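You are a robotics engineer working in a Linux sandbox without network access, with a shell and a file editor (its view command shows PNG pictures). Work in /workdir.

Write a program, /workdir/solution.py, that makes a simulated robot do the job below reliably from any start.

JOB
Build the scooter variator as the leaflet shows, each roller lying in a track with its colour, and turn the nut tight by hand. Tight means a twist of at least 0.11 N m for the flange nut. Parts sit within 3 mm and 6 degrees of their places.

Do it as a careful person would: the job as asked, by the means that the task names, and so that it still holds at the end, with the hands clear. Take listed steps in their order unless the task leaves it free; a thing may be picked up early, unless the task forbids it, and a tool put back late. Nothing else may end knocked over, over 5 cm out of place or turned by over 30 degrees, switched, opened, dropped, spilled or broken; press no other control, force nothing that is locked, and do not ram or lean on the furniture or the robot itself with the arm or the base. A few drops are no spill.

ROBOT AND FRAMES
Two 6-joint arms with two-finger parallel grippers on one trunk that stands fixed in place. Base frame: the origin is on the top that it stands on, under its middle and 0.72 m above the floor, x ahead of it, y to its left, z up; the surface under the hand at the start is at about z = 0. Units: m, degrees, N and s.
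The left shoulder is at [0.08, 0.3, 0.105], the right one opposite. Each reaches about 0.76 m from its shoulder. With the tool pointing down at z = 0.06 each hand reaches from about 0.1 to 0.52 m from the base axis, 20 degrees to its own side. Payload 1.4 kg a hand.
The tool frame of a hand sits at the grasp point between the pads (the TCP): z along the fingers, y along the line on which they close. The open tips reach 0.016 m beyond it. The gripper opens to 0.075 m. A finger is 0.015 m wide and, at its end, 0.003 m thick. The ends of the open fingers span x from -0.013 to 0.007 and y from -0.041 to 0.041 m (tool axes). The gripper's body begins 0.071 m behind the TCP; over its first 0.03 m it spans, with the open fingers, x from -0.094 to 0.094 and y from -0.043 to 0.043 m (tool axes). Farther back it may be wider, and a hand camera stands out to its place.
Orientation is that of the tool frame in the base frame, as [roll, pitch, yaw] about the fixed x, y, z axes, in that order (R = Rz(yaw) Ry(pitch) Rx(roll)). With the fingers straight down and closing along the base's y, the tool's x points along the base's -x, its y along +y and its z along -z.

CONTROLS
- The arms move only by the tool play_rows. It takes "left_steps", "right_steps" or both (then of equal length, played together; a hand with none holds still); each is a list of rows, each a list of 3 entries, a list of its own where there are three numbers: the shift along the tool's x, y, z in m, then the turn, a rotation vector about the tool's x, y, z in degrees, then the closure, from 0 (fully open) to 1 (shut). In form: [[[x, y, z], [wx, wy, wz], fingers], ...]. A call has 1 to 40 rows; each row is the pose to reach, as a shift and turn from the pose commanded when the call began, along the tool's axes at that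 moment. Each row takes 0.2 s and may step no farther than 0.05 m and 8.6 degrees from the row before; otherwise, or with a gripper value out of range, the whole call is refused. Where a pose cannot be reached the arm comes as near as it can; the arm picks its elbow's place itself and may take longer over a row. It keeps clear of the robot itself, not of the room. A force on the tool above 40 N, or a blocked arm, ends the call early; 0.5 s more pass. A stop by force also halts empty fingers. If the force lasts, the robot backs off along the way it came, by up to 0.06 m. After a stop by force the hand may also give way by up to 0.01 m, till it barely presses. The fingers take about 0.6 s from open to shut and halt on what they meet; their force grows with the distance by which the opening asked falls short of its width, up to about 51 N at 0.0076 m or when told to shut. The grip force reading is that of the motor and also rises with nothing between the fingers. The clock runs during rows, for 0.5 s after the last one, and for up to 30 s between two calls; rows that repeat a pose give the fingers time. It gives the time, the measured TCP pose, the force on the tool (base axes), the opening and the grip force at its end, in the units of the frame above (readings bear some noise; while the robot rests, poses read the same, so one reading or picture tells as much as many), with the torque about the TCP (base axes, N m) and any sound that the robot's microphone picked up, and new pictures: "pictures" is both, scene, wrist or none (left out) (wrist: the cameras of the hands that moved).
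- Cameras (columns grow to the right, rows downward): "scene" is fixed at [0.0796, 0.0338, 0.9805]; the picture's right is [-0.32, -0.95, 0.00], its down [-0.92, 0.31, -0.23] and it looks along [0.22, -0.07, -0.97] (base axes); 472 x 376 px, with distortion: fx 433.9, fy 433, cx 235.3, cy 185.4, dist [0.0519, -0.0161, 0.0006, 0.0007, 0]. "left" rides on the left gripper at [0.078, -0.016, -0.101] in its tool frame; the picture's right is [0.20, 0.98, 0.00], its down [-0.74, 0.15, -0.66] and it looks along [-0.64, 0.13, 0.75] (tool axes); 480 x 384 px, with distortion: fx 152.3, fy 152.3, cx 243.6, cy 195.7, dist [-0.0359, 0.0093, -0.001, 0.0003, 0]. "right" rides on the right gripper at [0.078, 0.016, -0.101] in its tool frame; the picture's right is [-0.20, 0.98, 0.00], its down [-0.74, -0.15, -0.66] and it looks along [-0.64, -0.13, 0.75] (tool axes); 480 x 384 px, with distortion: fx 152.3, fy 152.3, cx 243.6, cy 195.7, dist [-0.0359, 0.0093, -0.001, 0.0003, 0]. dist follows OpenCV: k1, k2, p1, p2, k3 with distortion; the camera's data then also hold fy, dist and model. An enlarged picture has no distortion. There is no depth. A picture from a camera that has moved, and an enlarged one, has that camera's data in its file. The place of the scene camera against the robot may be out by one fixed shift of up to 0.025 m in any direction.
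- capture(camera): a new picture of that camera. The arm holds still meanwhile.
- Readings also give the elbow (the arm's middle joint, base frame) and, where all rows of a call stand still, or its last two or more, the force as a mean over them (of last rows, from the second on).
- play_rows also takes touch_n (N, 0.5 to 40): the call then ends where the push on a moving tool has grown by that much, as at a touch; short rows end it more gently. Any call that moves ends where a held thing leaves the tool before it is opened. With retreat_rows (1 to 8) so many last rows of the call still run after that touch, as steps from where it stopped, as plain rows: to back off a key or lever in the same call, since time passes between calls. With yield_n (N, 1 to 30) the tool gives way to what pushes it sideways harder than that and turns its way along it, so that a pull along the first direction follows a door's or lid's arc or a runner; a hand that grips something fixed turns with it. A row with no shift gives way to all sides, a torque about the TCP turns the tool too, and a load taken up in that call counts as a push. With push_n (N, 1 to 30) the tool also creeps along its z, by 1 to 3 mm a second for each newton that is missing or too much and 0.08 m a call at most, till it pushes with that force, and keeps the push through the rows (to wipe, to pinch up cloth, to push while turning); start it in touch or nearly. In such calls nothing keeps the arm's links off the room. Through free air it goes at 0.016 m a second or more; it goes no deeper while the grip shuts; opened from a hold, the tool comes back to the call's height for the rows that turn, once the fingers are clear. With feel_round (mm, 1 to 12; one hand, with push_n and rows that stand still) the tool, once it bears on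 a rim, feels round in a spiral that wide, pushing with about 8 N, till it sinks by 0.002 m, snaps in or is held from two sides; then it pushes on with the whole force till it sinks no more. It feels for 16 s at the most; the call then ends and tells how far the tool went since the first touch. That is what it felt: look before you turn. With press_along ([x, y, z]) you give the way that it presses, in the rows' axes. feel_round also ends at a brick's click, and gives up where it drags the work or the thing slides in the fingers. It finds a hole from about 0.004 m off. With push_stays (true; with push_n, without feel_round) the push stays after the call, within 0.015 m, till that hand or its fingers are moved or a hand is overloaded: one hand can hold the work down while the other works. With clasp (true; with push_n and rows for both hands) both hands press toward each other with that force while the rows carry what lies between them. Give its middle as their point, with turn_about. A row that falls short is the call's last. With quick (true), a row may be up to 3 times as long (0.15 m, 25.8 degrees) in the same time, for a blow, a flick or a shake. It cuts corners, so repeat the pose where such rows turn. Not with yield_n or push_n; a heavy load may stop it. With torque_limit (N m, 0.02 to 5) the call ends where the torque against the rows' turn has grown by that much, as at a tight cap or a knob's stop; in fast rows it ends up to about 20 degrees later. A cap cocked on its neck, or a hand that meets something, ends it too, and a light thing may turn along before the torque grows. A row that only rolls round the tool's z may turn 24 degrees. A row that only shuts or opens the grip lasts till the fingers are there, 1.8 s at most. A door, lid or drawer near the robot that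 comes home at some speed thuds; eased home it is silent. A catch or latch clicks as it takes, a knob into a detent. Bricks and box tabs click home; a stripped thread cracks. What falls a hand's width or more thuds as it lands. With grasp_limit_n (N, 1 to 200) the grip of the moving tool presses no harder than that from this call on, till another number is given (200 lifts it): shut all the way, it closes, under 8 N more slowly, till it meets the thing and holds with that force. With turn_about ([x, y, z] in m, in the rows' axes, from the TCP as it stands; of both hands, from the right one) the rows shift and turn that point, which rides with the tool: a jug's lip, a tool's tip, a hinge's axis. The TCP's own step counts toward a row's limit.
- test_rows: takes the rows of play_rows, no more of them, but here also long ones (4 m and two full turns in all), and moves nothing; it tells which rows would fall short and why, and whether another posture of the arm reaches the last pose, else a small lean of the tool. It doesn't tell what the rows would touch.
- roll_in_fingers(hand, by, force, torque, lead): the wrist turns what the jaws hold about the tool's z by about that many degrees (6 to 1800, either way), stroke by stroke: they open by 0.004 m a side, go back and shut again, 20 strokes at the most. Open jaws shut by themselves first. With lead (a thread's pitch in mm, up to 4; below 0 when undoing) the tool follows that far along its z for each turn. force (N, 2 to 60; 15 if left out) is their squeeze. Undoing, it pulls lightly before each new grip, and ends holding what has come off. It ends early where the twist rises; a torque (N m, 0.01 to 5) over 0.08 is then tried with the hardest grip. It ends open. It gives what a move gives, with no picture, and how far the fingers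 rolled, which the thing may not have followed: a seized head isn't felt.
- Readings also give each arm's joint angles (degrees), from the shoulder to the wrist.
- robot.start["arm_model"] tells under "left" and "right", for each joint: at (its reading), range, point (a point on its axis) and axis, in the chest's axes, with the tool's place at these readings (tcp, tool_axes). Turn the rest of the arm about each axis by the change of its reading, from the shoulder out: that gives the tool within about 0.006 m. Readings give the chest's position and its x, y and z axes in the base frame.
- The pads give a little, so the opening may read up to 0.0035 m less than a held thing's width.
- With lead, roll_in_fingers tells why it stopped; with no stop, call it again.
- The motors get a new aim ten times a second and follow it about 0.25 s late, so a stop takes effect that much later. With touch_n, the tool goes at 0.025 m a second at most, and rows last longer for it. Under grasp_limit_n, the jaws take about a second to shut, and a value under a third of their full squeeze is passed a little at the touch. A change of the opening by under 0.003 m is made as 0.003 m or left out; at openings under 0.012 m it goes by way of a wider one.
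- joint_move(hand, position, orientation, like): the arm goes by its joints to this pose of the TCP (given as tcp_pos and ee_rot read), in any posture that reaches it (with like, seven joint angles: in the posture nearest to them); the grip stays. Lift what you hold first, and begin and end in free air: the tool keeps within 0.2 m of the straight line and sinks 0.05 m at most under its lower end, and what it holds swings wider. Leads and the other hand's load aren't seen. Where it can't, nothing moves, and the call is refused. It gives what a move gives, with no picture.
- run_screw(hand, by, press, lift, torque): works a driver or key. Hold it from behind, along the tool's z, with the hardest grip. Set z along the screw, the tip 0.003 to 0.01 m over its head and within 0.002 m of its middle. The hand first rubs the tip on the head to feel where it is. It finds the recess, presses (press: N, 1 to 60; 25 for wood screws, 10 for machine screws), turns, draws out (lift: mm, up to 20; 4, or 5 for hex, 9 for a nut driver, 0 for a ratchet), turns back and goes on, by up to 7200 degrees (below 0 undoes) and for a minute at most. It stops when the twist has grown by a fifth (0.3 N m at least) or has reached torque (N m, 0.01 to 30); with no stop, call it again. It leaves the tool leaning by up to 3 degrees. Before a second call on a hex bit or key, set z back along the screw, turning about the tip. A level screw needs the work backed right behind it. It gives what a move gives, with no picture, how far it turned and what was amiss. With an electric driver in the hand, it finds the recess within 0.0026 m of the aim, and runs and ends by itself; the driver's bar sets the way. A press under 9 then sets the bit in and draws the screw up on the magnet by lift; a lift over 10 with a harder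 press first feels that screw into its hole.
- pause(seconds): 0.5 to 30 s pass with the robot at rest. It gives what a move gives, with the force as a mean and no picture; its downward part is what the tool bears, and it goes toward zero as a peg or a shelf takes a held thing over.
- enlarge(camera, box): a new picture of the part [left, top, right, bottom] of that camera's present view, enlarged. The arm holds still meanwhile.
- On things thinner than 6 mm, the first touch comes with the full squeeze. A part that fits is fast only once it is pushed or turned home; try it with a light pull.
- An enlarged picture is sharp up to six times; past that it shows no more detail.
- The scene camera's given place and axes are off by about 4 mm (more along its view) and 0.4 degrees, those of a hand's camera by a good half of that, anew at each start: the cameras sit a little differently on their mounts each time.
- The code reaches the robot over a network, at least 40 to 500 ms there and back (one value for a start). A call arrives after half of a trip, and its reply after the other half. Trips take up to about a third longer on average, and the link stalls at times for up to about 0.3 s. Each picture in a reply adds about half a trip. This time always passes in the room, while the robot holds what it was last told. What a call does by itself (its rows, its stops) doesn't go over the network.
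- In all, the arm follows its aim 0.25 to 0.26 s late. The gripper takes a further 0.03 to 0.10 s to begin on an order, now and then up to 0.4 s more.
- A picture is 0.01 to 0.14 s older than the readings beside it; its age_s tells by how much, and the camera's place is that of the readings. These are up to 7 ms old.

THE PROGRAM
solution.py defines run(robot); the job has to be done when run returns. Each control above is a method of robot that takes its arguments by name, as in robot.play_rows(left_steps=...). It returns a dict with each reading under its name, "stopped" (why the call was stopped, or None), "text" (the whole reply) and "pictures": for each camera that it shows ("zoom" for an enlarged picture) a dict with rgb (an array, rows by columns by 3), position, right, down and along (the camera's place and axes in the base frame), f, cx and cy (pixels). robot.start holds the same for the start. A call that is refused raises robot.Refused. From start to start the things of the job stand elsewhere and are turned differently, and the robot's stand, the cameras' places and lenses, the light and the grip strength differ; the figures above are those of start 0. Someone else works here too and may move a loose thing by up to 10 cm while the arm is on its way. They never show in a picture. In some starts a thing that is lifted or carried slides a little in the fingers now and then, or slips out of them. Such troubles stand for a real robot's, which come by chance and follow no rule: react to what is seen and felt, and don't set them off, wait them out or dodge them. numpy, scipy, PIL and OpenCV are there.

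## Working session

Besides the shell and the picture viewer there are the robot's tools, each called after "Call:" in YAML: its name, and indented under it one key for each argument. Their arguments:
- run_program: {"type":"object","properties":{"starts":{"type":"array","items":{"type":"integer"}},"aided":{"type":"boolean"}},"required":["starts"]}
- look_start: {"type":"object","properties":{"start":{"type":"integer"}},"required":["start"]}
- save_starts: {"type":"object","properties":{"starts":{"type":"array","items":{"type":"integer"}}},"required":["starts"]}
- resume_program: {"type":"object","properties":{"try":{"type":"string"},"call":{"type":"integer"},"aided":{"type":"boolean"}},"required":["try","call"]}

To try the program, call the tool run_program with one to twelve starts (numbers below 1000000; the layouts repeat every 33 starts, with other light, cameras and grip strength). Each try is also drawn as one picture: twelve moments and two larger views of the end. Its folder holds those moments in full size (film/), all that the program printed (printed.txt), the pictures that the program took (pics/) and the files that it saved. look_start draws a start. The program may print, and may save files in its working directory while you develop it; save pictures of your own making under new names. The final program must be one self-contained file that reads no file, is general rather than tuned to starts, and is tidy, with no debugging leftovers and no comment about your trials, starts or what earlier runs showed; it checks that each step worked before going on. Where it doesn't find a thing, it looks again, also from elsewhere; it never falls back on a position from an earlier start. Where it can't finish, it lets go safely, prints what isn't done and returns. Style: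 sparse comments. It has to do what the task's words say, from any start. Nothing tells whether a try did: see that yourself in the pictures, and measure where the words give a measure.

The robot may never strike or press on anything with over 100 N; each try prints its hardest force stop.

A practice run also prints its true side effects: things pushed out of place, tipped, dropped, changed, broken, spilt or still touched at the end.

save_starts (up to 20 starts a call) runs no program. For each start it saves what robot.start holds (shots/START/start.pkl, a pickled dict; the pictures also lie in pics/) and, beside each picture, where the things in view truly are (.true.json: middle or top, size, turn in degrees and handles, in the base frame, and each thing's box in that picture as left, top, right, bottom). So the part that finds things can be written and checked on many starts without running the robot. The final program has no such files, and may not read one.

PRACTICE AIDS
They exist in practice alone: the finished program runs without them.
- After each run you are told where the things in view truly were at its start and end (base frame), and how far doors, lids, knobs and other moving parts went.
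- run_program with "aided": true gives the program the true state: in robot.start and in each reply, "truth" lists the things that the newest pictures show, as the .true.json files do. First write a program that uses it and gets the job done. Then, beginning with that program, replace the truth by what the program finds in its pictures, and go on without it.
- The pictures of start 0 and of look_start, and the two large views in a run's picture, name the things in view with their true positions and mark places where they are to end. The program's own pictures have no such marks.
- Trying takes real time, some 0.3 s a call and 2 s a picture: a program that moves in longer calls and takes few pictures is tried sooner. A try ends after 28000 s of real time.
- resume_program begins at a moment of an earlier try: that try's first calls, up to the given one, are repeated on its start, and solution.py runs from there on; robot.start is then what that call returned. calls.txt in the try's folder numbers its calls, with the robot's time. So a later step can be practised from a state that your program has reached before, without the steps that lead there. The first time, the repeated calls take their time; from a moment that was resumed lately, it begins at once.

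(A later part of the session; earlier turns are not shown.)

```bash
cd /workdir && cat src/40_room.py src/50_survey.py
```

```text
# ---------------------------------------------------------------- keeping clear

# Rows of balls that cover an arm: the frame, the two ends and the radius, in mm.
ARM_BALLS = [(1, (0, 0, 160), (0, 0, 264), 49), (2, (0, 0, 40), (245, 0, 60), 43), (3, (74, 0, -10), (74, 0, 65), 41)]
TUCKED = [(-8, 22, 62), (-15, 10, 75), (-30, 30, 70)]
LEAFLET_LEAN = 26.4


def lean(tools):
    """Degrees by which each tool pose is off the vertical."""
    return np.arccos(np.clip(-tools[..., 2, 2], -1, 1)) / DEG


def finger_points(opening):
    points = []
    for side in -1, 1:
        levels = finger_corners(side, opening)
        for lower, upper, n in zip(levels, levels[1:], (3, 4, 4)):
            for front_in, front_out, back_out, back_in in np.linspace(lower, upper, n, endpoint=False):
                count = int(min(6, (front_in[0] - back_in[0]) / 5)) + 1
                points += [*np.linspace(front_in, back_in, count), *np.linspace(front_out, back_out, count)]
        points += list(levels[-1])
    return np.array(points) * MM


def balls(frames, rows):
    centres, radii = [], []
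    for frame, a, b, radius in rows:
        row = np.linspace(a, b, 2 + int(norm(np.subtract(a, b)) / radius)) * MM
        centres.append(apply(frames[frame], row))
        radii.append(np.full(len(row), radius * MM))
    return np.concatenate(centres, -2), np.concatenate(radii)


def hand_balls(arm, frames, opening, load):
    """Centres and radii of balls over the hand, its fingers and the part that they hold."""
    wide = max(19, opening / MM / 2)
    rows = [(6, (x, -wide, -82), (x, wide, -82), 26) for x in (-70, -42, -14)]
    rows += [(5, (0, 0, 0), (56, 0, 0), 36), (6, (84, -16 * arm.outward, -117), (12, 0, -122), 17)]
    centres, radii = balls(frames, rows)
    fingers = finger_points(opening)
    held = apply(load.pose, load.kind.shape.points[::4]) if load else np.zeros((0, 3))
    centres = np.concatenate([centres, apply(frames[6], np.vstack([fingers, held]))], -2)
    return centres, np.r_[radii, 0.05 * (TIP[2] - fingers[:, 2]), np.zeros(len(held))]


def least_gaps(solids, frames, centres, radii):
    """The least distance between the solids and the arm, given the balls over its hand."""
    links, sizes = balls(frames, ARM_BALLS)
    gaps, hand = np.full(len(centres), np.inf), apply(frames[6], [[-0.02, 0, -0.07]])[:, 0]
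    for solid in solids:
        gaps = np.minimum(gaps, (solid.distance(links) - sizes).min(1))
        near = solid.distance(hand) < 0.18
        if near.any():
            gaps[near] = np.minimum(gaps[near], (solid.distance(centres[near]) - radii).min(1))
    return gaps


class Room:
    """What is known to stand on the table, and the robot itself, as large as its controller takes it."""

    def __init__(self, arms):
        self.arms, self.loose, self.built = arms, [], []
        self.fixture, self.leaflet, self.strips, self.failures = None, None, [], []
        self.stand = [upright(0, 50, 50), upright(0, 100, 30), Solid(shift(z=0.1) @ turn(Y, -22), 0, 900, 21)]
        for arm in arms:
            self.stand += [Solid(arm.base @ shift(-0.009), -105, -36, 21, half=(24, 87)), Solid(arm.base, -105, 25, 35)]

    def robot(self, but=None, parked=False):
        solids = list(self.stand)
        for arm in self.arms:
            if arm is not but:
                frames = chain(arm.base, arm.rest if parked else arm.q)
                solids += [Solid(frames[1], -30, 320, 52), Solid(frames[2] @ shift(0, 0, 0.045) @ turn(Y, 90), -50, 290, 55),
                           Solid(frames[6], -240, 20, 70, half=(45, 0))]
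        return solids

    def things(self, skip=None, loose=True):
        solids = self.strips + [s for part in self.loose if part is not skip for s in part.solids()] if loose else []
        if self.leaflet is not None:
            solids += [Solid(self.leaflet @ turn(Y, LEAFLET_LEAN) @ shift(0.05), -5, 302, half=(54, 216))]
        if self.fixture is not None:
            inside = fixture_solids() + [s for part in self.built if part is not skip for s in part.solids()]
            solids += [s.moved(self.fixture) for s in inside]
        return solids

    def gaps(self, arm, q, opening, load=None, skip=None, parked=False):
        """For each row of joint angles, how far the arm is from the things and how far from the robot itself."""
        frames = arm.linkage().frames(q)
        centres, radii = hand_balls(arm, frames, opening, load)
        things = np.minimum((centres[..., 2] - radii).min(1), least_gaps(self.things(skip), frames, centres, radii))
        frames = chain(arm.base, q)
        centres, radii = hand_balls(arm, frames, opening, load)
        out, axis = centres - frames[1][:, None, :3, 3], frames[1][:, None, :3, 2]
        upper_arm = (norm(out - (out * axis).sum(-1, keepdims=True).clip(0, 0.264) * axis) - radii).min(1) - 0.043
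        return np.array([things, np.minimum(upper_arm, least_gaps(self.robot(arm, parked), frames, centres, radii))])

    def raised(self, arm, q, height):
        """The posture with the tool that much higher, leaning outward as far as it has to."""
        linkage = arm.linkage()
        tool = linkage.tool(q)
        across = turn(Z, q[0])[:3, 1]
        tools = pose(at=tool[:3, 3] + height * Z) @ turn(across, -np.arange(0, 61, 3)) @ pose(tool[:3, :3])
        options = linkage.joints(tools)
        free = leeway(options) > min(2, leeway(q) - 0.5)
        return options[free.argmax()] if free.any() else q

    def route(self, arm, goal):
        """Waypoints from where the arm is to the goal, as low as they can safely be."""
        opening, linkage = max(arm.opening, OPEN * (1 - arm.closure)), arm.linkage()
        hanging = max(0, apply(arm.load.pose, arm.load.kind.shape.points)[:, 2].max() - TIP[2]) if arm.load else 0
        lifts = [(self.raised(arm, arm.q, h), self.raised(arm, goal, h)) for h in (0.02, 0.04, 0.06, 0.085, 0.11, 0.15)]
        routes = [[goal]] + [[a, b, goal] for a, b in lifts]
        routes += [[a, b, goal] for a, _ in lifts for _, b in lifts]
        for a, b in lifts + [(arm.q, goal)]:
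            for posture in TUCKED:
                tuck = [np.r_[q[0], posture, 0, q[5]] for q in (a, b)]
                routes += [[a, (tuck[0] + tuck[1]) / 2, b, goal], [a, *tuck, b, goal]]
        best = (-1, None)
        for waypoints in sorted(routes, key=lambda w: self.length(arm, w)):
            q = np.vstack([np.linspace(a, b, 2 + int((np.abs(b - a) * [1, 1, 1, 0.6, 0.6, 0.3]).max()))
                           for a, b in zip([arm.q] + waypoints, waypoints)])
            tips = apply(linkage.tool(q), TIP[None])[:, 0]
            gaps = self.gaps(arm, q, opening, arm.load).min(0)
            wanted = np.minimum(0.016, np.minimum(0.7 * gaps[0] + 0.25 * norm(tips - tips[0]),
                                                  0.7 * gaps[-1] + 0.25 * norm(tips - tips[-1])))
            wanted = np.minimum(wanted, min(gaps[0], gaps[-1]) + 0.25 * np.minimum(norm(tips - tips[0]), norm(tips - tips[-1])))
            lowest = tips[:, 2] - hanging
            high = np.minimum(0.045, np.minimum(lowest[0] + norm((tips - tips[0])[:, :2]), lowest[-1] + norm((tips - tips[-1])[:, :2])))
            spare = min((gaps - wanted).min(), (lowest - high + 0.003).min())
            if spare >= 0:
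                return waypoints
            best = max(best, (spare, waypoints), key=lambda b: b[0])
        if best[0] < -0.008:
            raise Setback(f"the {arm.name} arm finds no clear way")
        return best[1]

    @staticmethod
    def length(arm, waypoints):
        q = np.array([arm.q] + waypoints)
        return norm(np.diff(chain(pose(), q)[-1][:, :3, 3], axis=0)).sum() + 0.0005 * np.abs(np.diff(q, axis=0)).sum()

    def costs(self, arm, tools, opening, rise, skip=None):
        """How awkward it is to come down by rise to each of these tool poses; infinite where it can't be done."""
        _, first, again = np.unique(tools.reshape(-1, 16).round(4) + 0.0, axis=0, return_index=True, return_inverse=True)
        unique = tools.reshape(-1, 4, 4)[first]
        q = np.array([arm.linkage().joints(shift(z=h) @ unique) for h in (0, rise / 2, rise)])
        room = leeway(q).min(0)
        costs, free = np.full(len(unique), np.inf), (room > 1.5) & (lean(unique) < 55)
        if free.any():
            things, own = np.min([self.gaps(arm, level[free], opening, skip=skip, parked=True) for level in q], 0) / MM
            crowding = 4 / room[free] + 2 / (things.clip(0) + 0.5) + (12 - own).clip(0) / 4
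            costs[free] = np.where((things > 0.2) & (own > -5), crowding, np.inf)
        for T in self.failures:
            costs += 2 * ((norm(unique[:, :2, 3] - T[:2, 3]) < 0.02) & ((unique[:, :3, :3] * T[:3, :3]).sum((1, 2)) > 2.85))
        return costs[again.ravel()].reshape(tools.shape[:-2]) + lean(tools) / 25


# ---------------------------------------------------------------- finding things

CELL = 0.002
GRID = np.stack(np.meshgrid(np.arange(-0.16, 0.8, CELL), np.arange(-0.86, 0.8, CELL), [0.008], indexing="ij"), -1)[:, :, 0]


def tint(rgb):
    logs = np.log(rgb + 6)
    return np.stack([logs[..., 0] - logs[..., 1], logs[..., 2] - logs[..., 1]], -1)


def redness(rgb):
    return np.clip((tint(rgb)[..., 0] - 0.55) / 0.3, 0, 1)


def greenness(rgb):
    return np.clip((-tint(rgb).max(-1) - 0.22) / 0.2, 0, 1)


def blurred(image, sigma):
    return cv2.GaussianBlur(image.astype(np.float32), (0, 0), sigma / CELL)


class Chart:
    """A picture laid flat on the table, with how unlike the table each cell is."""

    def __init__(self, picture, camera):
        seen, sight = apply(inverse(camera), GRID), GRID - camera[:3, 3]
        self.valid = picture.inside(picture.project(seen)) & (seen[..., 2] > 0.03) & (-sight[..., 2] > 0.3 * norm(sight))
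        self.rgb = picture.colours(seen)
        tints, level = tint(self.rgb), np.log(self.rgb.mean(-1) + 6)
        middle = self.valid & (GRID[..., 0] > 0) & (GRID[..., 0] < 0.5) & (np.abs(GRID[..., 1]) < 0.6)
        coloured = tints[middle & (norm(tints) > 0.15)]
        counts = cv2.blur(np.histogram2d(*coloured.T, 60, [(-1.5, 1.5)] * 2)[0], (3, 3))
        usual = np.array(np.unravel_index(counts.argmax(), counts.shape)) / 20 - 1.475
        odd = np.clip((norm(tints - usual) / max(norm(usual), 0.3) - 0.35) / 0.35, 0, 1)
        table = self.valid * (1 - odd)
        darker = blurred(level * table, 0.02) / (blurred(table, 0.02) + 1e-6) - level
        self.odd = np.maximum(odd, np.clip((darker - 0.25) / 0.3, 0, 1))

    def spots(self, image, size, least):
        """Places where a blob of about that radius stands out, the clearest first."""
        near, far = (blurred(image * self.valid, s) / (blurred(self.valid, s) + 1e-6) for s in (0.6 * size, 1.6 * size))
        response = (near - far) * self.valid
        peaks = (response > least) & (response >= cv2.dilate(response, np.ones((2 * int(size / CELL) + 1,) * 2)))
        return GRID[peaks][np.argsort(-response[peaks])]

    def table_around(self, spot, radius):
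        """The share of a circle round the spot that shows bare table."""
        return 1 - np.nan_to_num(self.at(self.odd, spot + polygon(radius, 16, 0)), nan=0.5).mean()

    def at(self, image, points):
        """Values at points of the table; NaN where it isn't seen."""
        i, j = (np.round((points[..., k] - GRID[0, 0, k]) / CELL).astype(int).clip(0, GRID.shape[k] - 1) for k in (0, 1))
        return np.where(self.valid[i, j], image[i, j], np.nan)


class Survey:
    """Finds the fixture, the leaflet and the loose parts, and keeps the calibration up to date."""

    def __init__(self, robot):
        self.calibration = Calibration()
        self.arms = [Arm(robot, side, self.calibration) for side in ("left", "right")]
        self.scene = SceneCamera(robot, self.calibration)
        self.slot = self.calibration.enrol(np.array([0.05, 0.05, 0.3]))
        self.room, self.first_fixture, self.charts, self.wide = Room(self.arms), None, [], []
        self.dots, self.bare, self.absent = np.zeros(len(TRACKS)), np.zeros(GRID.shape[:2], bool), []
        self.active, self.goal = self.arms[0], pose()

    def fixture(self, state=None):
        x, y, yaw = (self.calibration.state if state is None else state)[self.slot]
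        return self.first_fixture @ shift(x, y) @ turn(Z, yaw / DEG)

    def hidden(self, eye, points):
        """Which points lie behind something that is known, but for loose parts."""
        start = eye.camera()[:3, 3]
        rays = points[:, None] + np.linspace(0, 1, 150)[:, None] ** 2 * (start - points[:, None])
        solids = self.room.robot(eye) + self.room.things(loose=False)
        return np.min([s.distance(rays).min(1) for s in solids], 0) < 0.002

    def learn_fixture(self, eye, fit):
        self.calibration.learn(lambda state: inverse(eye.camera(state)) @ self.fixture(state), fit, eye.NOISE)
        self.room.fixture = self.fixture()

    def built_blockers(self, seen, but=None):
        return [(part.kind.shape, seen @ part.pose, 0.7 * MM) for part in self.room.built if part.kind is not but]

    def find_fixture(self, eye):
        chart = Chart(eye.capture(), eye.camera())
        spots = chart.spots(chart.odd, 0.07, 0.2)
        spots = np.array([eye.onto(spot, 0.025) for spot in spots if 0.1 < spot[0] < 0.6]).reshape(-1, 3)
        for spot in spots[~self.hidden(eye, spots)][:4]:
            picture = eye.zoom(spot, 0.13)
            fit = eye.locate(picture, FIXTURE, [shift(*spot[:2]) @ spins(5)], 0.04, tries=6)
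            if fit and fit.share > 0.5 and fit.count > 300:
                self.first_fixture = fit.place
                self.learn_fixture(eye, fit)
                return True
        return False

    def find_leaflet(self):
        """Sets the leaflet's lower edge and sides where paper meets table in all charts."""
        def rim(inset):
            up = np.array([np.sin(LEAFLET_LEAN * DEG), 0, np.cos(LEAFLET_LEAN * DEG)])
            front = [y * Y + (inset * up if inset > 0 else inset * X) for y in np.linspace(-0.2, 0.2, 14)]
            return np.array(front + [side * (0.21 - inset) * Y + s * up for side in (-1, 1) for s in np.linspace(0.01, 0.2, 7)])

        def scores(places):
            T, total = pose(at=places * [1, 1, 0]) @ turn(Z, places[:, 2]), 0
            for chart, eye in self.charts:
                sides = []
                for points in apply(T, rim(inset)), apply(T, rim(-inset)):
                    sides.append(chart.at(chart.odd, eye + (points - eye) * (GRID[0, 0, 2] - eye[2]) / (points[..., 2:] - eye[2])))
                total += np.nansum(sides[0] - sides[1], 1)
            return total

        best = np.array([0.52, 0, 0])
        for inset, spans in (0.014, [(0.18, 0.012), (0.6, 0.012), (30, 3)]), (0.005, [(0.016, 0.002), (0.03, 0.003), (4, 1)]):
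            places = best + np.stack(np.meshgrid(*[np.arange(-a, a + b / 2, b) for a, b in spans]), -1).reshape(-1, 3)
            total = scores(places)
            best = places[total > total.max() - 0.5]
            best = best[norm((best - best[0]) * [1, 1, 0]) < 0.03].mean(0)
        if total.max() > 10:
            self.room.leaflet = shift(*best[:2]) @ turn(Z, best[2])
        return total.max()

    def missing(self):
        known = [part.kind for part in self.room.loose + self.room.built]
        return [kind for kind, count in STOCK.items() if known.count(kind) < count]

    @staticmethod
    def lying_at(eye, spot, kind, levels, tipped=True):
        """A part's poses in each of its lies, on tops of these heights, on the line of sight through a spot."""
        return [shift(*eye.onto(spot, level + apply(lie[0], kind.middle)[2])[:2], level) @ lie
                for level in levels for lie in kind.lies[:None if tipped else 1]]

    def identify(self, eye, picture, spot, kinds, levels, tipped=True):
        """The part that shows best at a spot, or None."""
        best = 0, None
        for kind in kinds:
            fit = eye.locate(picture, kind.shape, self.lying_at(eye, spot, kind, levels, tipped), 0.008 + kind.radius / 2)
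            if fit and fit.share > 0.5: dbg('ident', eye.name, kind.name, '%.2f' % fit.share, 'contrast %.2f' % picture.contrast(kind.shape, fit.pose), 'tilt', kind.tilt(fit.place).round(), apply(fit.place, kind.middle) * 1e3)
            if fit and fit.merit > best[0]:
                strict = 0.1 * (kind.tilt(fit.place) > 45)
                if fit.share > 0.56 + strict and picture.contrast(kind.shape, fit.pose) > (0.6 if kind is SLEEVE else 0.74) + strict:
                    best = fit.merit, Part(kind, fit.place)
        return best[1]

    def book(self, part):
        """Notes a part that was missing, unless a closer look has found none there."""
        rivals = self.room.loose + [other for other in self.absent if other.kind is part.kind]
        if part.kind in self.missing() and all(norm(part.middle() - other.middle()) > 0.011 for other in rivals):
            self.room.loose.append(part)
            if part.kind in ROLLERS and abs(part.heights().min() - GROOVE) < 1 * MM:
                self.room.strips.append(Solid(part.pose, -19, -6.5, half=(22, 30)))

    def find_parts(self, eye, chart, tipped):
        red, green = redness(chart.rgb), greenness(chart.rgb)
        brass = np.clip((-tint(chart.rgb)[..., 1] - 0.25) / 0.2, 0, 1) * (1 - green) * (1 - red)
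        for image, size, kinds in [(red, 0.01, [RED]), (green, 0.01, [GREEN]), (brass, 0.045, [PLATE]),
                                   (chart.odd, 0.01, [SLEEVE, PIECE, SPACER, NUT])]:
            spots, misses = chart.spots(image, size, 0.255), 0
            spots = spots[(np.min([norm((spots - arm.base[:3, 3])[:, :2]) for arm in self.arms], 0) < 0.62) & (spots[:, 0] > -0.04)]
            for spot in spots[~self.hidden(eye, spots)]:
                wanted = [kind for kind in kinds if kind in self.missing()]
                if not wanted or misses >= 6:
                    break
                known = [s for part in self.room.loose for s in part.solids()] + self.room.strips * (len(kinds) > 1)
                ray = np.array([eye.onto(spot, z) for z in np.arange(0.002, 0.04, 0.004)])
                if any(s.distance(ray).min() < 0.004 for s in known) or chart.table_around(spot, size + 0.035) < 0.3:
                    continue
                clear = chart.table_around(spot, size + 0.008) > 0.4
                level = GROOVE if kinds[0] in ROLLERS and not clear else 0
                part = self.identify(eye, eye.zoom(spot, kinds[0].radius + 0.022), spot, wanted, [level], tipped and (clear or level))
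                misses += part is None
                if part:
                    self.book(part)

    def travel(self, arm, q):
        for other in self.arms:
            if other is not arm:
                self.park(other)
        self.active, self.goal = arm, arm.linkage().tool(q)
        arm.follow(self.room.route(arm, q))

    def reached(self, arm, q):
        """Travels if it can, and tells whether it did."""
        with suppress(Setback):
            self.travel(arm, q)
            return True
        return False

    def park(self, arm):
        if np.abs(arm.aim - arm.rest).max() > 1:
            arm.follow(self.room.route(arm, arm.rest))
            arm.anchor()

    def overview(self):
        for arm in self.arms:
            self.park(arm)
        return self.scene

    def lookouts(self):
        """Brings the hand cameras to one place after another from which they overlook the table."""
        for swings in (-45, 0, -85, 55), (-20, -65, 25):
            for arm in self.arms[::-1]:
                for swing in swings:
                    if self.reached(arm, np.r_[swing * arm.outward, LOOKOUT, 0, 0]):
                        yield arm

    def sight_fixture(self, eye, picture):
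        """The fixture's pose as this picture shows it, or None."""
        T, covariance = self.calibration.expect(lambda state: inverse(eye.camera(state)) @ self.fixture(state))
        carry = adjoint(inverse(T))
        covariance = 4 * (covariance + carry @ eye.NOISE @ carry.T)
        blockers = eye.blockers()
        found = search(picture, FIXTURE, [T], 1.5 * np.sqrt(np.trace(covariance[:3, :3])), blockers + self.built_blockers(T))
        if found:
            fit = Fit([picture], FIXTURE, found[0][1], T, covariance, blockers + self.built_blockers(found[0][1]), reach=7)
            if fit.share > 0.5 and fit.count > 40:
                self.learn_fixture(eye, fit)
                if not self.room.built:
                    rgb = picture.colours(apply(fit.pose @ turn(Z, TRACKS), [[44 * MM, 0, 51 * MM]])[:, 0])
                    self.dots += redness(rgb) - greenness(rgb)
                return eye.camera() @ fit.pose
        return None

    def viewpoints(self, arm, target, distances):
        """Postures on the near side from which the camera has the target in clear view."""
        linkage = arm.linkage()
        turns = turn(Z, np.arange(0, 360, 20))[:, None, None] @ DOWN @ turn(Y, [-30, -15, 0, 15])[:, None] @ turn(X, [-20, 0, 20])
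        sight = apply(linkage.mount, unit(np.array([0, 0.3, 1])) * np.array(distances)[:, None])
        q = linkage.joints((shift(*target) @ turns.reshape(-1, 1, 4, 4) @ pose(at=-sight)).reshape(-1, 4, 4))
        q = q[leeway(q) > 6]
        tools = linkage.tool(q)
        q = q[(tools[:, 0, 3] < target[0] + 0.02) & (tools[:, 2, 3] > 0.09)]
        return q[self.room.gaps(arm, q, OPEN, parked=True).min(0) > 0.035] if len(q) else q

    def calibrate(self, arm):
        """Looks at the fixture from postures that differ as much as they can."""
        middle = apply(self.fixture(), 0.03 * Z)
        swing = np.clip(heading(middle - arm.base[:3, 3]), -85, 85)
        taken, seen = [np.r_[swing, LOOKOUT, 0, 0]], 0
        for _ in range(7):
            if self.reached(arm, taken[-1]):
                seen += self.sight_fixture(arm, arm.zoom(middle, 0.13 if len(taken) == 1 else 0.1)) is not None
                if len(taken) == 1:
                    self.wide.append((arm.capture(), arm, arm.q))
            q = self.viewpoints(arm, middle, [0.17, 0.22, 0.3, 0.38])
            if not len(q):
                break
            taken.append(q[norm((q[:, None] - taken) * [1, 1, 1, 1, 1, 0.5]).min(1).argmax()])
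        return seen

    def begin(self):
        for arm in self.arms:
            arm.anchor()
            arm.follow([self.room.raised(arm, arm.q, 0.02), np.r_[arm.q[0], LOOKOUT, 0, 0]])
            for swing in 0, -25, 25, -50:
                arm.follow([np.r_[swing * arm.outward, LOOKOUT, 0, 0]])
                if arm.measure_fingers():
                    break
            else:
                raise Trouble(f"the {arm.name} camera doesn't show its fingers")
        if not (self.find_fixture(self.overview()) or any(self.find_fixture(eye) for eye in self.lookouts())):
            raise Trouble("the fixture was not found")
        if not sum(self.calibrate(arm) for arm in self.arms):
            raise Trouble("the hand cameras don't see the fixture")
        for picture, arm, q in self.wide:
            camera = arm.linkage().tool(q) @ arm.linkage().mount
            self.charts.append((Chart(picture, camera), camera[:3, 3]))
        self.find_leaflet()
        self.look_round(self.overview(), tipped=False)
        self.look_further(tipped=False)

    def look_round(self, eye, tipped=True):
        """Forgets the parts whose places show bare table, and looks for all that are missing."""
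        chart = Chart(eye.capture(), eye.camera())
        self.bare = np.where(chart.valid, chart.odd < 0.3, self.bare) if eye is self.scene else self.bare | chart.valid & (chart.odd < 0.3)
        if self.room.leaflet is None:
            self.charts.append((chart, eye.camera()[:3, 3]))
            self.find_leaflet()
        if eye is self.scene:
            self.room.loose = [part for part in self.room.loose if chart.table_around(eye.onto(part.middle(), 0.008), 0.008) < 0.9]
        self.find_parts(eye, chart, tipped)

    def look_further(self, tipped=True):
        eyes = self.lookouts()
        while self.missing() and (eye := next(eyes, None)):
            self.look_round(eye, tipped)
```

```bash
cd /workdir && cat src/60_handle.py src/70_job.py
```

```text
# ---------------------------------------------------------------- handling

HOVER = 0.035
PLAY = 0.011
PINCH = shift(*TIP - 0.004 * Z)


class Way:
    """Which arm takes which part and how; with a stop, the part is put down there and not fitted."""

    def __init__(self, cost, arm, part, width, hold, stop=None):
        self.cost, self.arm, self.part, self.width, self.hold, self.stop = cost, arm, part, width, hold, stop


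def cheapest(ways):
    return min(ways, key=lambda way: way.cost)


class Handler(Survey):
    """Takes parts up, keeps track of how they sit in the fingers and lets them go."""

    def table_costs(self, arm, tools, width, part):
        return self.room.costs(arm, tools, width + PLAY, HOVER, part)

    def sight_part(self, arm, part):
        """Looks at a loose part from close by and corrects its pose. Tells whether it lies as was thought."""
        kind, spot = part.kind, part.middle()
        picture, reach = arm.zoom(spot, kind.radius + 0.02), 0.008 + kind.radius / 2
        near = shift(*spot) @ turn(Z, [0] if kind.axis[2] else [-8, 0, 8]) @ shift(*-spot) @ part.pose
        lies = self.lying_at(arm, spot, kind, [0, GROOVE] if kind in ROLLERS else [0])
        fits = []
        for groups, free, credit in ([near], False, 1), (lies, False, 0.85), ([near] + lies, True, 0.7):
            if not free or all(fit.share < 0.72 for _, fit in fits):
                fit = arm.locate(picture, kind.shape, groups, reach, free=free)
                fits += [(credit * fit.merit, fit)] if fit and fit.share > 0.55 else []
        dbg('table', kind.name, *['%.2f/%d' % (f.share, m) for m, f in fits])
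        if not fits:
            self.room.loose.remove(part)
            self.absent.append(part)
            raise Setback(f"the {kind.name} is not where it was")
        fit = max(fits, key=lambda f: f[0])[1]
        dbg('   moved', mmdeg(between(part.pose, fit.place)), 'contrast %.2f' % picture.contrast(kind.shape, fit.pose), 'tilt', kind.tilt(fit.place).round(), apply(fit.place, kind.middle) * 1e3)
        step, part.pose = between(part.pose, fit.place), fit.place
        self.room.strips = [strip for strip in self.room.strips if strip.distance(part.middle()) > 0]
        return norm(step[3:]) < 25 * DEG

    def pick(self, way):
        """Lifts the part; gives False if it turns out to call for another grasp."""
        arm, part, hold, kind = way.arm, way.part, way.hold, way.part.kind
        arm.grip(way.width + PLAY)
        self.travel(arm, arm.linkage().joints(shift(z=HOVER) @ part.pose @ hold))
        for _ in range(2):
            if not self.sight_part(arm, part) or np.isinf(self.table_costs(arm, (part.pose @ hold)[None], way.width, part)[0]):
                return False
            tool = part.pose @ hold
            above = shift(z=part.heights().max() + 0.005 - apply(tool, TIP)[2]) @ tool
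            arm.glide(above)
        arm.settle(above, TIP, 1 * MM)
        short = arm.lower(tool, TIP, 4 * MM)
        dbg('pick', kind.name, arm.name, 'short %.1f' % (short * 1e3), mmdeg(between(tool, arm.tool())))
        if short > 3 * MM:
            raise Setback(f"the fingers don't get down to the {kind.name}")
        arm.grip(way.width - 0.009)
        arm.play([arm.aim] * 2)
        if abs(arm.opening - way.width + 0.001) > 0.003:
            raise Setback(f"the fingers missed the {kind.name}")
        self.room.loose.remove(part)
        arm.grasped = inverse(hold @ motion(between(tool, arm.tool()) * [1, 0, 1, 0, 1, 0]))
        arm.load, arm.width, arm.depth_bias = Part(kind, arm.grasped), way.width, None
        self.sight_load(arm)
        on_shaft = norm((part.middle() - self.fixture()[:3, 3])[:2]) < 0.008
        arm.glide(shift(z=max(HOVER, on_shaft * (SHAFT_TOP + 0.01 - part.heights().min()))) @ tool)
        self.sight_load(arm)
        return True

    def sight_load(self, arm):
        """Measures how the part sits in the fingers, unless too little of it shows."""
        load, tool = arm.load, inverse(arm.linkage().mount)
        kind = load.kind
        picture = arm.zoom(apply(arm.tool() @ load.pose, kind.middle), kind.radius + 0.008)
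        blockers = arm.blockers()[:1]
        whole = len(picture.outline(kind.shape, tool @ load.pose, blockers)[0])
        blockers.append((FIXTURE, inverse(arm.camera()) @ self.fixture(), 1 * MM))
        if len(picture.outline(kind.shape, tool @ load.pose, blockers)[0]) < 0.7 * whole:
            dbg('load hidden')
            return
        carry = adjoint(inverse(arm.grasped) @ PINCH)
        spin = spread(0, [0, 0, 4 * (kind in (SLEEVE, PLATE, SPACER))])
        tight = carry @ spread([1, 0.2, 0.8], [0.3, 1.5, 0.3]) @ carry.T + spin
        slack = carry @ spread([4, 0.2, 4], [0.3, 12, 0.3]) @ carry.T + spin
        starts = tool @ PINCH @ turn(Y, np.arange(-24, 25, 6)) @ inverse(PINCH) @ load.pose
        starts = [tool @ load.pose] + [T for _, T, _ in search(picture, kind.shape, starts, 0.008, blockers)[:2]]
        fits = [Fit([picture], kind.shape, T, tool @ load.pose, slack, blockers, 8) for T in starts]
        fit = max(fits, key=lambda f: f.count * (1.15 if f is fits[0] else 1))
        if fit.share < 0.45:
            raise Setback(f"the {kind.name} can't be made out in the fingers")
        raw = mmdeg(between(PINCH, inverse(tool) @ fit.pose @ inverse(arm.grasped) @ PINCH))
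        prior = tool @ arm.grasped
        sight = unit(apply(prior, kind.middle))
        depth = (apply(fit.pose, kind.middle) - apply(prior, kind.middle)) @ sight
        if arm.depth_bias is None:
            held = fit.fused(prior, tight, kind.radius)
            arm.grasped = inverse(tool) @ held
            arm.depth_bias = np.clip((apply(fit.pose, kind.middle) - apply(held, kind.middle)) @ sight, -2.5 * MM, 2.5 * MM)
        else:
            fit.pose = shift(*-arm.depth_bias * sight) @ fit.pose
            held = fit.fused(prior, slack, kind.radius)
            if norm(np.cross(apply(held - prior, kind.shape.points), sight)).mean() > 1 * MM:
                dbg('SLID', kind.name, mmdeg(between(PINCH, inverse(tool) @ held @ inverse(arm.grasped) @ PINCH)))
                arm.grasped = inverse(tool) @ held
            else:
                held = fit.fused(prior, tight, kind.radius)
        load.pose = inverse(tool) @ held
        dbg('load', kind.name, round(fit.share, 2), fit.count, fits.index(fit), 'depth %.2f' % ((depth - arm.depth_bias) * 1e3), 'astray %.2f' % (norm(np.cross(apply(fit.fused(prior, slack, kind.radius) - prior, kind.shape.points), sight)).mean() * 1e3), 'raw', raw,
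            'fused', mmdeg(between(PINCH, load.pose @ inverse(prior) @ tool @ PINCH)), 'w %.1f' % (arm.opening * 1e3))

    def release(self, arm, rise):
        tool = arm.tool()
        arm.glide(tool)
        arm.load = None
        arm.grip(arm.width + 0.005)
        arm.glide(shift(z=rise) @ tool)

    def free_spots(self, part):
        """Places of bare table, well clear of everything, the nearest to the part's way first."""
        size = 2 * int((part.kind.radius + 0.012) / CELL) + 1
        wide = cv2.erode(self.bare.astype(np.uint8), cv2.getStructuringElement(cv2.MORPH_ELLIPSE, (size, size)))
        spots = GRID[::15, ::15][wide[::15, ::15] > 0]
        gaps = np.min([solid.distance(spots) for solid in self.room.robot(parked=True) + self.room.things(skip=part)], 0)
        spots = spots[(gaps > part.kind.radius + 0.025) & (spots[:, 0] > 0.1)] * [1, 1, 0]
        way = norm(spots - part.middle()) + 1.2 * norm(spots - self.fixture()[:3, 3])
        return spots[np.argsort(way)][:60:3]

    def stops(self, arm, part, width, holds, costs):
        """Ways to put a part down as nearly upright as one of these grasps allows."""
        kind, spots = part.kind, self.free_spots(part)
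        turned = DOWN @ turn(Y, PITCHES)[:, None] @ inverse(holds)
        costs = costs + kind.tilt(turned) / 4
        ways = []
        for i, j in enumerate(costs.argmin(1)):
            if len(spots) and costs[i, j] < costs.min() + 5:
                places = flat(pose(at=spots)[:, None] @ spins(30) @ kind.standing(turned[i, j]))
                totals = costs[i, j] + self.table_costs(arm, places @ holds[j], width, part) + 3 * norm(places[:, :3, 3] - part.middle())
                ways += [Way(cost, arm, part, width, holds[j], place) for cost, place in zip(totals, places) if np.isfinite(cost)]
        return ways

    def set_down(self, arm, place):
        kind, tool = arm.load.kind, place @ inverse(arm.load.pose)
        self.travel(arm, arm.linkage().joints(shift(z=HOVER) @ tool))
        with suppress(Setback):
            self.sight_load(arm)
        tool = shift(z=-Part(kind, tool @ arm.load.pose).heights().min()) @ tool
        arm.glide(shift(z=0.008) @ tool)
        arm.lower(shift(z=-0.005) @ tool, TIP, lag=7 * MM)
        spot = apply(arm.tool() @ arm.load.pose, kind.middle)
        self.release(arm, HOVER)
        part = self.identify(arm, arm.zoom(spot, kind.radius + 0.025), spot, [kind], [0])
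        if part is None:
            raise Setback(f"the {kind.name} did not stay where it was put")
        self.room.loose.append(part)

    def let_go(self, arm):
        """Puts down whatever the hand holds, and opens it."""
        if arm.load:
            part = Part(arm.load.kind, arm.tool() @ arm.load.pose)
            ways = self.stops(arm, part, arm.width, inverse(arm.load.pose)[None], 0)
            if not ways:
                raise Setback(f"there is no place to put the {part.kind.name} down")
            self.set_down(arm, cheapest(ways).stop)
        elif arm.closure:
            arm.grip(arm.opening + 0.008)


# ---------------------------------------------------------------- the job

NUT_HOME = 82 * MM


class Builder(Handler):
    def next_kind(self):
        built = [part.kind for part in self.room.built]
        return next((kind for kind, count in STOCK.items() if built.count(kind) < count), None)

    def vacant(self, kind, seats):
        alike = ROLLERS if kind in ROLLERS else [kind]
        taken = [part.pose[:3, 3] for part in self.room.built if part.kind in alike]
        return flat([seat for seat in seats if all(norm(seat[:3, 3] - place) > 0.012 for place in taken)])

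    def seats(self, kind):
        order = np.argsort(-self.dots)
        return self.vacant(kind, TRACK_SEATS[order[:3]] if kind is RED else TRACK_SEATS[order[3:]] if kind is GREEN else SEATS[kind])

    def seat_costs(self, arm, kind, holds):
        """The free seats in all their symmetries, and the cost of each with each grasp."""
        seats = flat(self.seats(kind)[:, None] @ kind.symmetries)
        tools = shift(z=kind.drop) @ self.fixture() @ seats[:, None] @ holds
        costs = self.room.costs(arm, tools, kind.grips[0].width + 0.005, kind.rise)
        if kind in (RED, GREEN, PIECE):
            sight = apply(inverse(self.fixture()) @ tools, np.linspace(TIP, arm.mount[:3, 3], 30)[:16])
            costs += 1.5 * (upright(0, 95, 6).distance(sight).min(-1) < 0.008)
        return seats, costs

    def direct(self, part, onward):
        grip = part.kind.grips[0]
        costs = np.array([onward[arm] + self.table_costs(arm, part.pose @ grip.holds, grip.width, part) for arm in self.arms])
        side, hold = np.unravel_index(costs.argmin(), costs.shape)
        return Way(costs.min(), self.arms[side], part, grip.width, grip.holds[hold])

    def relay(self, part, onward):
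        """The best way to a stop on the table, where the part lies better for taking it anew."""
        kind, ways, later = part.kind, [], {}
        for arm in self.arms:
            for grip in kind.grips:
                costs = self.table_costs(arm, part.pose @ grip.holds, grip.width, part)
                if np.isfinite(costs).any():
                    ways += self.stops(arm, part, grip.width, grip.holds, costs)
        best = Way(np.inf, None, part, 0, None)
        self.room.loose.remove(part)
        for way in sorted(ways, key=lambda way: way.cost):
            if way.cost + 1.5 > best.cost:
                break
            if kind.tilt(way.stop) < 45:
                yaw = 15 * round(heading(way.stop[:3, 1]) / 15 - 6) * (not kind.axis[2])
                key = (*apply(way.stop, kind.middle)[:2].round(3), yaw)
                if key not in later:
                    later[key] = self.direct(Part(kind, shift(*key[:2]) @ turn(Z, yaw) @ kind.lies[0][0]), onward).cost
                way.cost += later[key]
            best = cheapest([best, way])
        self.room.loose.append(part)
        return best

    def in_fixture(self, part):
        return norm((part.middle() - self.fixture()[:3, 3])[:2]) < 0.06

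    def plan(self, kind):
        parts = [part for part in self.room.loose if part.kind is kind]
        if not parts:
            self.absent = []
            raise Setback(f"no {kind.name} is to be seen")
        parts = list(filter(self.in_fixture, parts)) or parts
        onward = {arm: self.seat_costs(arm, kind, kind.grips[0].holds)[1].min(0) for arm in self.arms}
        way = cheapest(self.direct(part, onward) for part in parts)
        for part in parts:
            if way.cost > 7 and way.stop is None:
                way = cheapest([way, self.relay(part, onward)])
        if np.isinf(way.cost):
            raise Setback(f"the {kind.name} is out of reach")
        dbg('plan', kind.name, '%.1f' % way.cost, way.arm.name, 'lean', lean(way.part.pose @ way.hold).round(), 'tilt', kind.tilt(way.part.pose).round(),
            *(['RELAY', way.stop[:2, 3], kind.tilt(way.stop).round(), lean(way.stop @ way.hold).round()] if way.stop is not None else []))
        return way

    def look_at_fixture(self, arm):
        fixture = self.sight_fixture(arm, arm.zoom(apply(self.fixture(), 0.055 * Z), 0.08))
        if fixture is None:
            raise Setback("the fixture can't be made out")
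        return fixture

    def line_up(self, arm, seat, bias):
        """Brings the held part just over the mouth of its seat, that far off along the view. Gives the tool's pose in the seat."""
        kind = arm.load.kind
        for attempt in range(4):
            self.sight_load(arm)
            goal, held = self.look_at_fixture(arm) @ seat, arm.load.pose
            goal = goal @ turn(kind.axis, between(goal, arm.tool() @ held)[3:] @ kind.axis / DEG)
            tool = shift(*bias * unit((goal - arm.camera())[:3, 3] * [1, 1, 0])) @ goal @ inverse(held)
            foot, above = held[:3, 3], shift(z=kind.mouth + 0.003) @ tool
            miss = arm.miss(above, foot)[0]
            dbg('aim', kind.name, miss * 1e3, between(above, arm.tool())[3:] / DEG, arm.q.round())
            if attempt and norm(miss[:2]) < 0.7 * MM and norm(between(above, arm.tool())[3:]) < 1.5 * DEG:
                break
            arm.glide(above)
            arm.settle(above, foot, 0.4 * MM)
        if norm(arm.miss(above, foot)[0][:2]) > 1.5 * MM:
            raise Setback(f"the {kind.name} doesn't line up with its seat")
        return tool

    def insert(self, arm):
        """Brings the held part into a seat and gives that seat."""
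        kind = arm.load.kind
        seats, costs = self.seat_costs(arm, kind, inverse(arm.load.pose)[None])
        if np.isinf(costs.min()):
            raise Setback(f"the {kind.name} can't reach its seat as it is held")
        seat = seats[costs.argmin()]
        self.travel(arm, arm.linkage().joints(shift(z=kind.drop + kind.rise) @ self.fixture() @ seat @ inverse(arm.load.pose)))
        for bias, lag in (0, 18), (0, 24), (1.2, 30), (-1.2, 30), (2.4, 30), (-2.4, 30):
            tool = self.line_up(arm, seat, bias * MM)
            foot = arm.load.pose[:3, 3]
            short = arm.lower(shift(z=max(kind.drop, kind.mouth - 0.006)) @ tool, foot)
            dbg('entered', kind.name, '%.1f' % (short * 1e3), *[m * 1e3 for m in arm.miss(tool, foot)])
            if short < 2 * MM:
                short = arm.press(shift(z=kind.drop or -0.003) @ tool, foot, lag * MM)
                dbg('lowered', kind.name, '%.1f' % (short * 1e3), *[m * 1e3 for m in arm.miss(tool, foot)])
                if short < (2 if kind.drop else 5.5) * MM:
                    return min(self.seats(kind), key=lambda plain: norm((plain - seat)[:3, 3]))
            dbg('BLOCKED', kind.name, bias)
            arm.glide(shift(z=kind.drop + kind.rise) @ tool)
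        raise Setback(f"the {kind.name} doesn't go into its seat")

    def sight_seated(self, arm, kind, seat):
        """The fixture's pose as the camera shows it, and the pose in it of the part at its seat or over it."""
        fixture = self.look_at_fixture(arm)
        seen = inverse(arm.camera()) @ fixture
        blockers = arm.blockers() + [(FIXTURE, seen, 0.3 * MM)] + self.built_blockers(seen, but=NUT)
        picture = arm.zoom(apply(fixture @ seat, kind.middle * (0.8 if kind is NUT else 2)), kind.radius + 0.012)
        if kind in ROLLERS:
            starts, doubt = seat @ pose(at=[(x * MM, 0, 0) for x in (-2, 0, 2)]), spread([2, 0.7, 0.5], 3)
        else:
            heights = pose(at=np.arange(-9 if kind is NUT else -3, 16, 1.5)[:, None] * MM * Z)
            starts = flat(heights[:, None] @ seat @ (kind.lies[0] if kind in (PLATE, NUT) else pose()))
            doubt = spread([0.4, 0.4, 2.5], [2, 2, 6])
        fits = [Fit([picture], kind.shape, T, T, doubt, blockers) for _, _, T in search(picture, kind.shape, seen @ starts, 0.001, blockers)[:3]]
        fit = max(fits, key=lambda f: f.merit, default=None)
        if fit: dbg('seated', kind.name, round(fit.share, 2), fit.count, mmdeg(between(seat, inverse(seen) @ fit.pose)), (inverse(seen) @ fit.pose)[:3, 3] * 1e3, 'tilt %.1f' % kind.tilt(inverse(seen) @ fit.pose))
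        shows = fit is not None and fit.share > 0.55
        if shows and kind in ROLLERS:
            shows = (redness if kind is RED else greenness)(picture.colours(apply(fit.pose, polygon(0.005, 12, 0)))).mean() > 0.25
        if not shows:
            raise Setback(f"the {kind.name} doesn't show in its seat")
        return fixture, inverse(seen) @ fit.pose

    def overlook(self, count):
        """Gives the active hand's camera, then brings one after another to a new view of the fixture."""
        middle = apply(self.fixture(), 0.055 * Z)
        taken = [self.active.camera()[:3, 3]]
        if norm((apply(self.active.tool(), TIP) - middle)[:2]) < 0.06:
            yield self.active
        for _ in range(count):
            views = [(eye, q) for eye in self.arms for q in self.viewpoints(eye, middle, [0.2, 0.24])]
            if not views:
                return
            places = np.array([(eye.linkage().tool(q) @ eye.mount)[:3, 3] for eye, q in views])
            best = (norm(places[:, None] - taken).min(1).clip(0, 0.15) - 0.7 * norm((places - middle)[:, :2])).argmax()
            taken.append(places[best])
            if self.reached(*views[best]):
                yield self.active

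    def read_dots(self):
        eyes = self.overlook(6)
        while not (self.dots > 1).sum() == (self.dots < -1).sum() == 3:
            eye = next(eyes, None)
            if eye is None:
                raise Trouble("the colours of the tracks can't be told")
            self.sight_fixture(eye, eye.zoom(apply(self.fixture(), 0.055 * Z), 0.08))

    def inspect(self, kind, seats):
        """Notes a part that shows at one of these seats: as built if some view has it home, else as loose."""
        astray = []
        for eye in self.overlook(3):
            for seat in seats:
                with suppress(Setback):
                    fixture, T = self.sight_seated(eye, kind, seat)
                    off = T[:3, 3] - seat[:3, 3]
                    own = norm(self.seats(kind)[:, :3, 3] - seat[:3, 3]).min() < 1 * MM
                    if own and off[2] < (4 if kind is NUT else 2.2) * MM and norm(off[:2]) < 4 * MM and kind.tilt(T) < 6:
                        self.room.built.append(Part(kind, seat))
                        return True
                    dbg('NOT HOME')
                    astray.append(Part(kind, fixture @ T))
        self.room.loose += astray[:1]
        return bool(astray)

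    def install(self, kind):
        """Takes a part one step on: to its seat, or to where it can be taken better."""
        way = self.plan(kind)
        if not self.pick(way):
            return
        checkpoint(self)
        if way.stop is not None:
            return self.set_down(way.arm, way.stop)
        seat = self.insert(way.arm)
        self.release(way.arm, min(kind.rise, 0.03))
        if not self.inspect(kind, [seat]):
            raise Setback(f"the {kind.name} doesn't show in its seat")

    def choose_stroke(self, height, yaw):
        """The arm, its grasp with the nut at yaw 0, and the yaws at which a stroke begins and ends."""
        options, holds = [], NUT.grips[0].holds[::6]
        for sweep in 120, 60:
            yaws = yaw + np.arange(0, 360, 60)[:, None] - np.arange(-5, sweep + 6, (sweep + 10) / 4)
            tools = self.fixture() @ shift(z=height) @ turn(Z, yaws)[:, :, None] @ holds
            for arm in self.arms:
                costs = (self.room.costs(arm, tools, 0.03, 0.015, self.room.built[-1]) + lean(tools) / 25).max(1) + 120 / sweep
                i, j = np.unravel_index(costs.argmin(), costs.shape)
                options.append((costs.min(), arm, shift(z=0.8 * MM) @ holds[j], yaw + 60 * i, yaw + 60 * i - sweep))
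        best = min(options, key=lambda option: option[0])
        dbg('stroke', [round(o[0], 1) for o in options], best[1].name, lean(best[2]), best[3:])
        if np.isinf(best[0]):
            raise Trouble("no arm has room to turn the nut")
        return best[1:]

    def sight_nut(self, arm):
        fixture, T = self.sight_seated(arm, NUT, SEATS[NUT][0])
        return fixture, T[2, 3], heading(T[:3, 0])

    def tighten(self):
        fixture, height, yaw = self.sight_nut(self.active)
        arm, hold, begin, end = self.choose_stroke(height, yaw)

        def postures(yaws, lift=0.0):
            return arm.linkage().joints(fixture @ shift(z=height + lift) @ turn(Z, yaws) @ hold)

        arm.grip(0.03)
        self.travel(arm, postures(begin, 0.015))
        at, snug = begin, False
        for _ in range(60):
            fixture, height, yaw = self.sight_nut(arm)
            if snug and height < NUT_HOME:
                return arm.glide(shift(z=0.015) @ arm.tool())
            yaw = begin + wrap(yaw - begin, 60)
            if leeway(postures(yaw)) < 0:
                yaw -= 60
            arm.play(postures(np.linspace(at, yaw, 9)[1:], 1 * MM))
            arm.settle(arm.linkage().tool(postures(yaw)), TIP, 0.8 * MM)
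            arm.grip(0.006)
            reply = arm.play(postures(np.linspace(yaw, end, 31)[1:], -3 * MM), torque_limit=0.25)
            at = yaw + wrap(heading((inverse(fixture) @ arm.tool() @ inverse(hold))[:3, 0]) - yaw + 60) - 60
            dbg('stroke', arm.opening, arm.twist, at, end)
            if reply["stopped"]:
                for extra in np.arange(2, 25, 1.5):
                    arm.play([postures(at - extra)] * 2)
                    dbg('twist', extra, arm.twist, arm.q[5], arm.aim[5] - arm.q[5])
                    snug = arm.twist > 0.35
                    if snug:
                        break
            arm.glide(shift(z=1 * MM) @ arm.tool())
            arm.grip(0.03)
        raise Trouble("the nut doesn't get tight")

    def recover(self):
        """Empties the hands and finds out anew where everything is."""
        self.room.failures.append(self.goal)
        for arm in self.arms:
            self.let_go(arm)
        if self.next_kind() is None:
            self.room.built.pop()
        kind = self.next_kind()
        self.room.loose = [part for part in self.room.loose if not self.in_fixture(part)]
        self.look_round(self.overview())
        if kind in self.missing():
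            self.inspect(kind, self.vacant(kind, TRACK_SEATS if kind in ROLLERS else SEATS[kind]))
        if self.next_kind() in self.missing():
            self.look_further()

    def build(self):
        unsure, setbacks = False, 0
        for _ in range(120):
            try:
                if unsure:
                    self.recover()
                unsure, kind = False, self.next_kind()
                checkpoint(self)
                if kind is None:
                    return self.tighten()
                self.install(kind)
            except Setback as setback:
                print("Setback:", setback)
                dbg('SETBACK', setback, 'call', NCALL[0], 'tip', apply(self.active.tool(), TIP) * 1e3, 'fixture', self.fixture()[:2, 3] * 1e3)
                unsure, setbacks = True, setbacks + 1
                if setbacks > 15:
                    raise
        raise Trouble("the parts keep lying wrong")

    def undone(self):
        built = [part.kind for part in self.room.built]
        return [f"fit {count - built.count(kind)} x {kind.name}" for kind, count in STOCK.items() if built.count(kind) < count]


def run(robot):
    builder = Builder(robot)
    try:
        builder.begin()
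        dbg('dots', builder.dots, [k.name for k in builder.missing()])
        builder.read_dots()
        builder.build()
        print("The variator is built and its nut is tight.")
    except (Trouble, robot.Refused) as trouble:
        print(f"Stopped: {trouble}. Not done:", ", ".join(builder.undone() + ["tighten the nut"]))
    for step in builder.let_go, builder.park:
        for arm in builder.arms:
            with suppress(Trouble, robot.Refused):
                step(arm)
    dbg('DONE')
```

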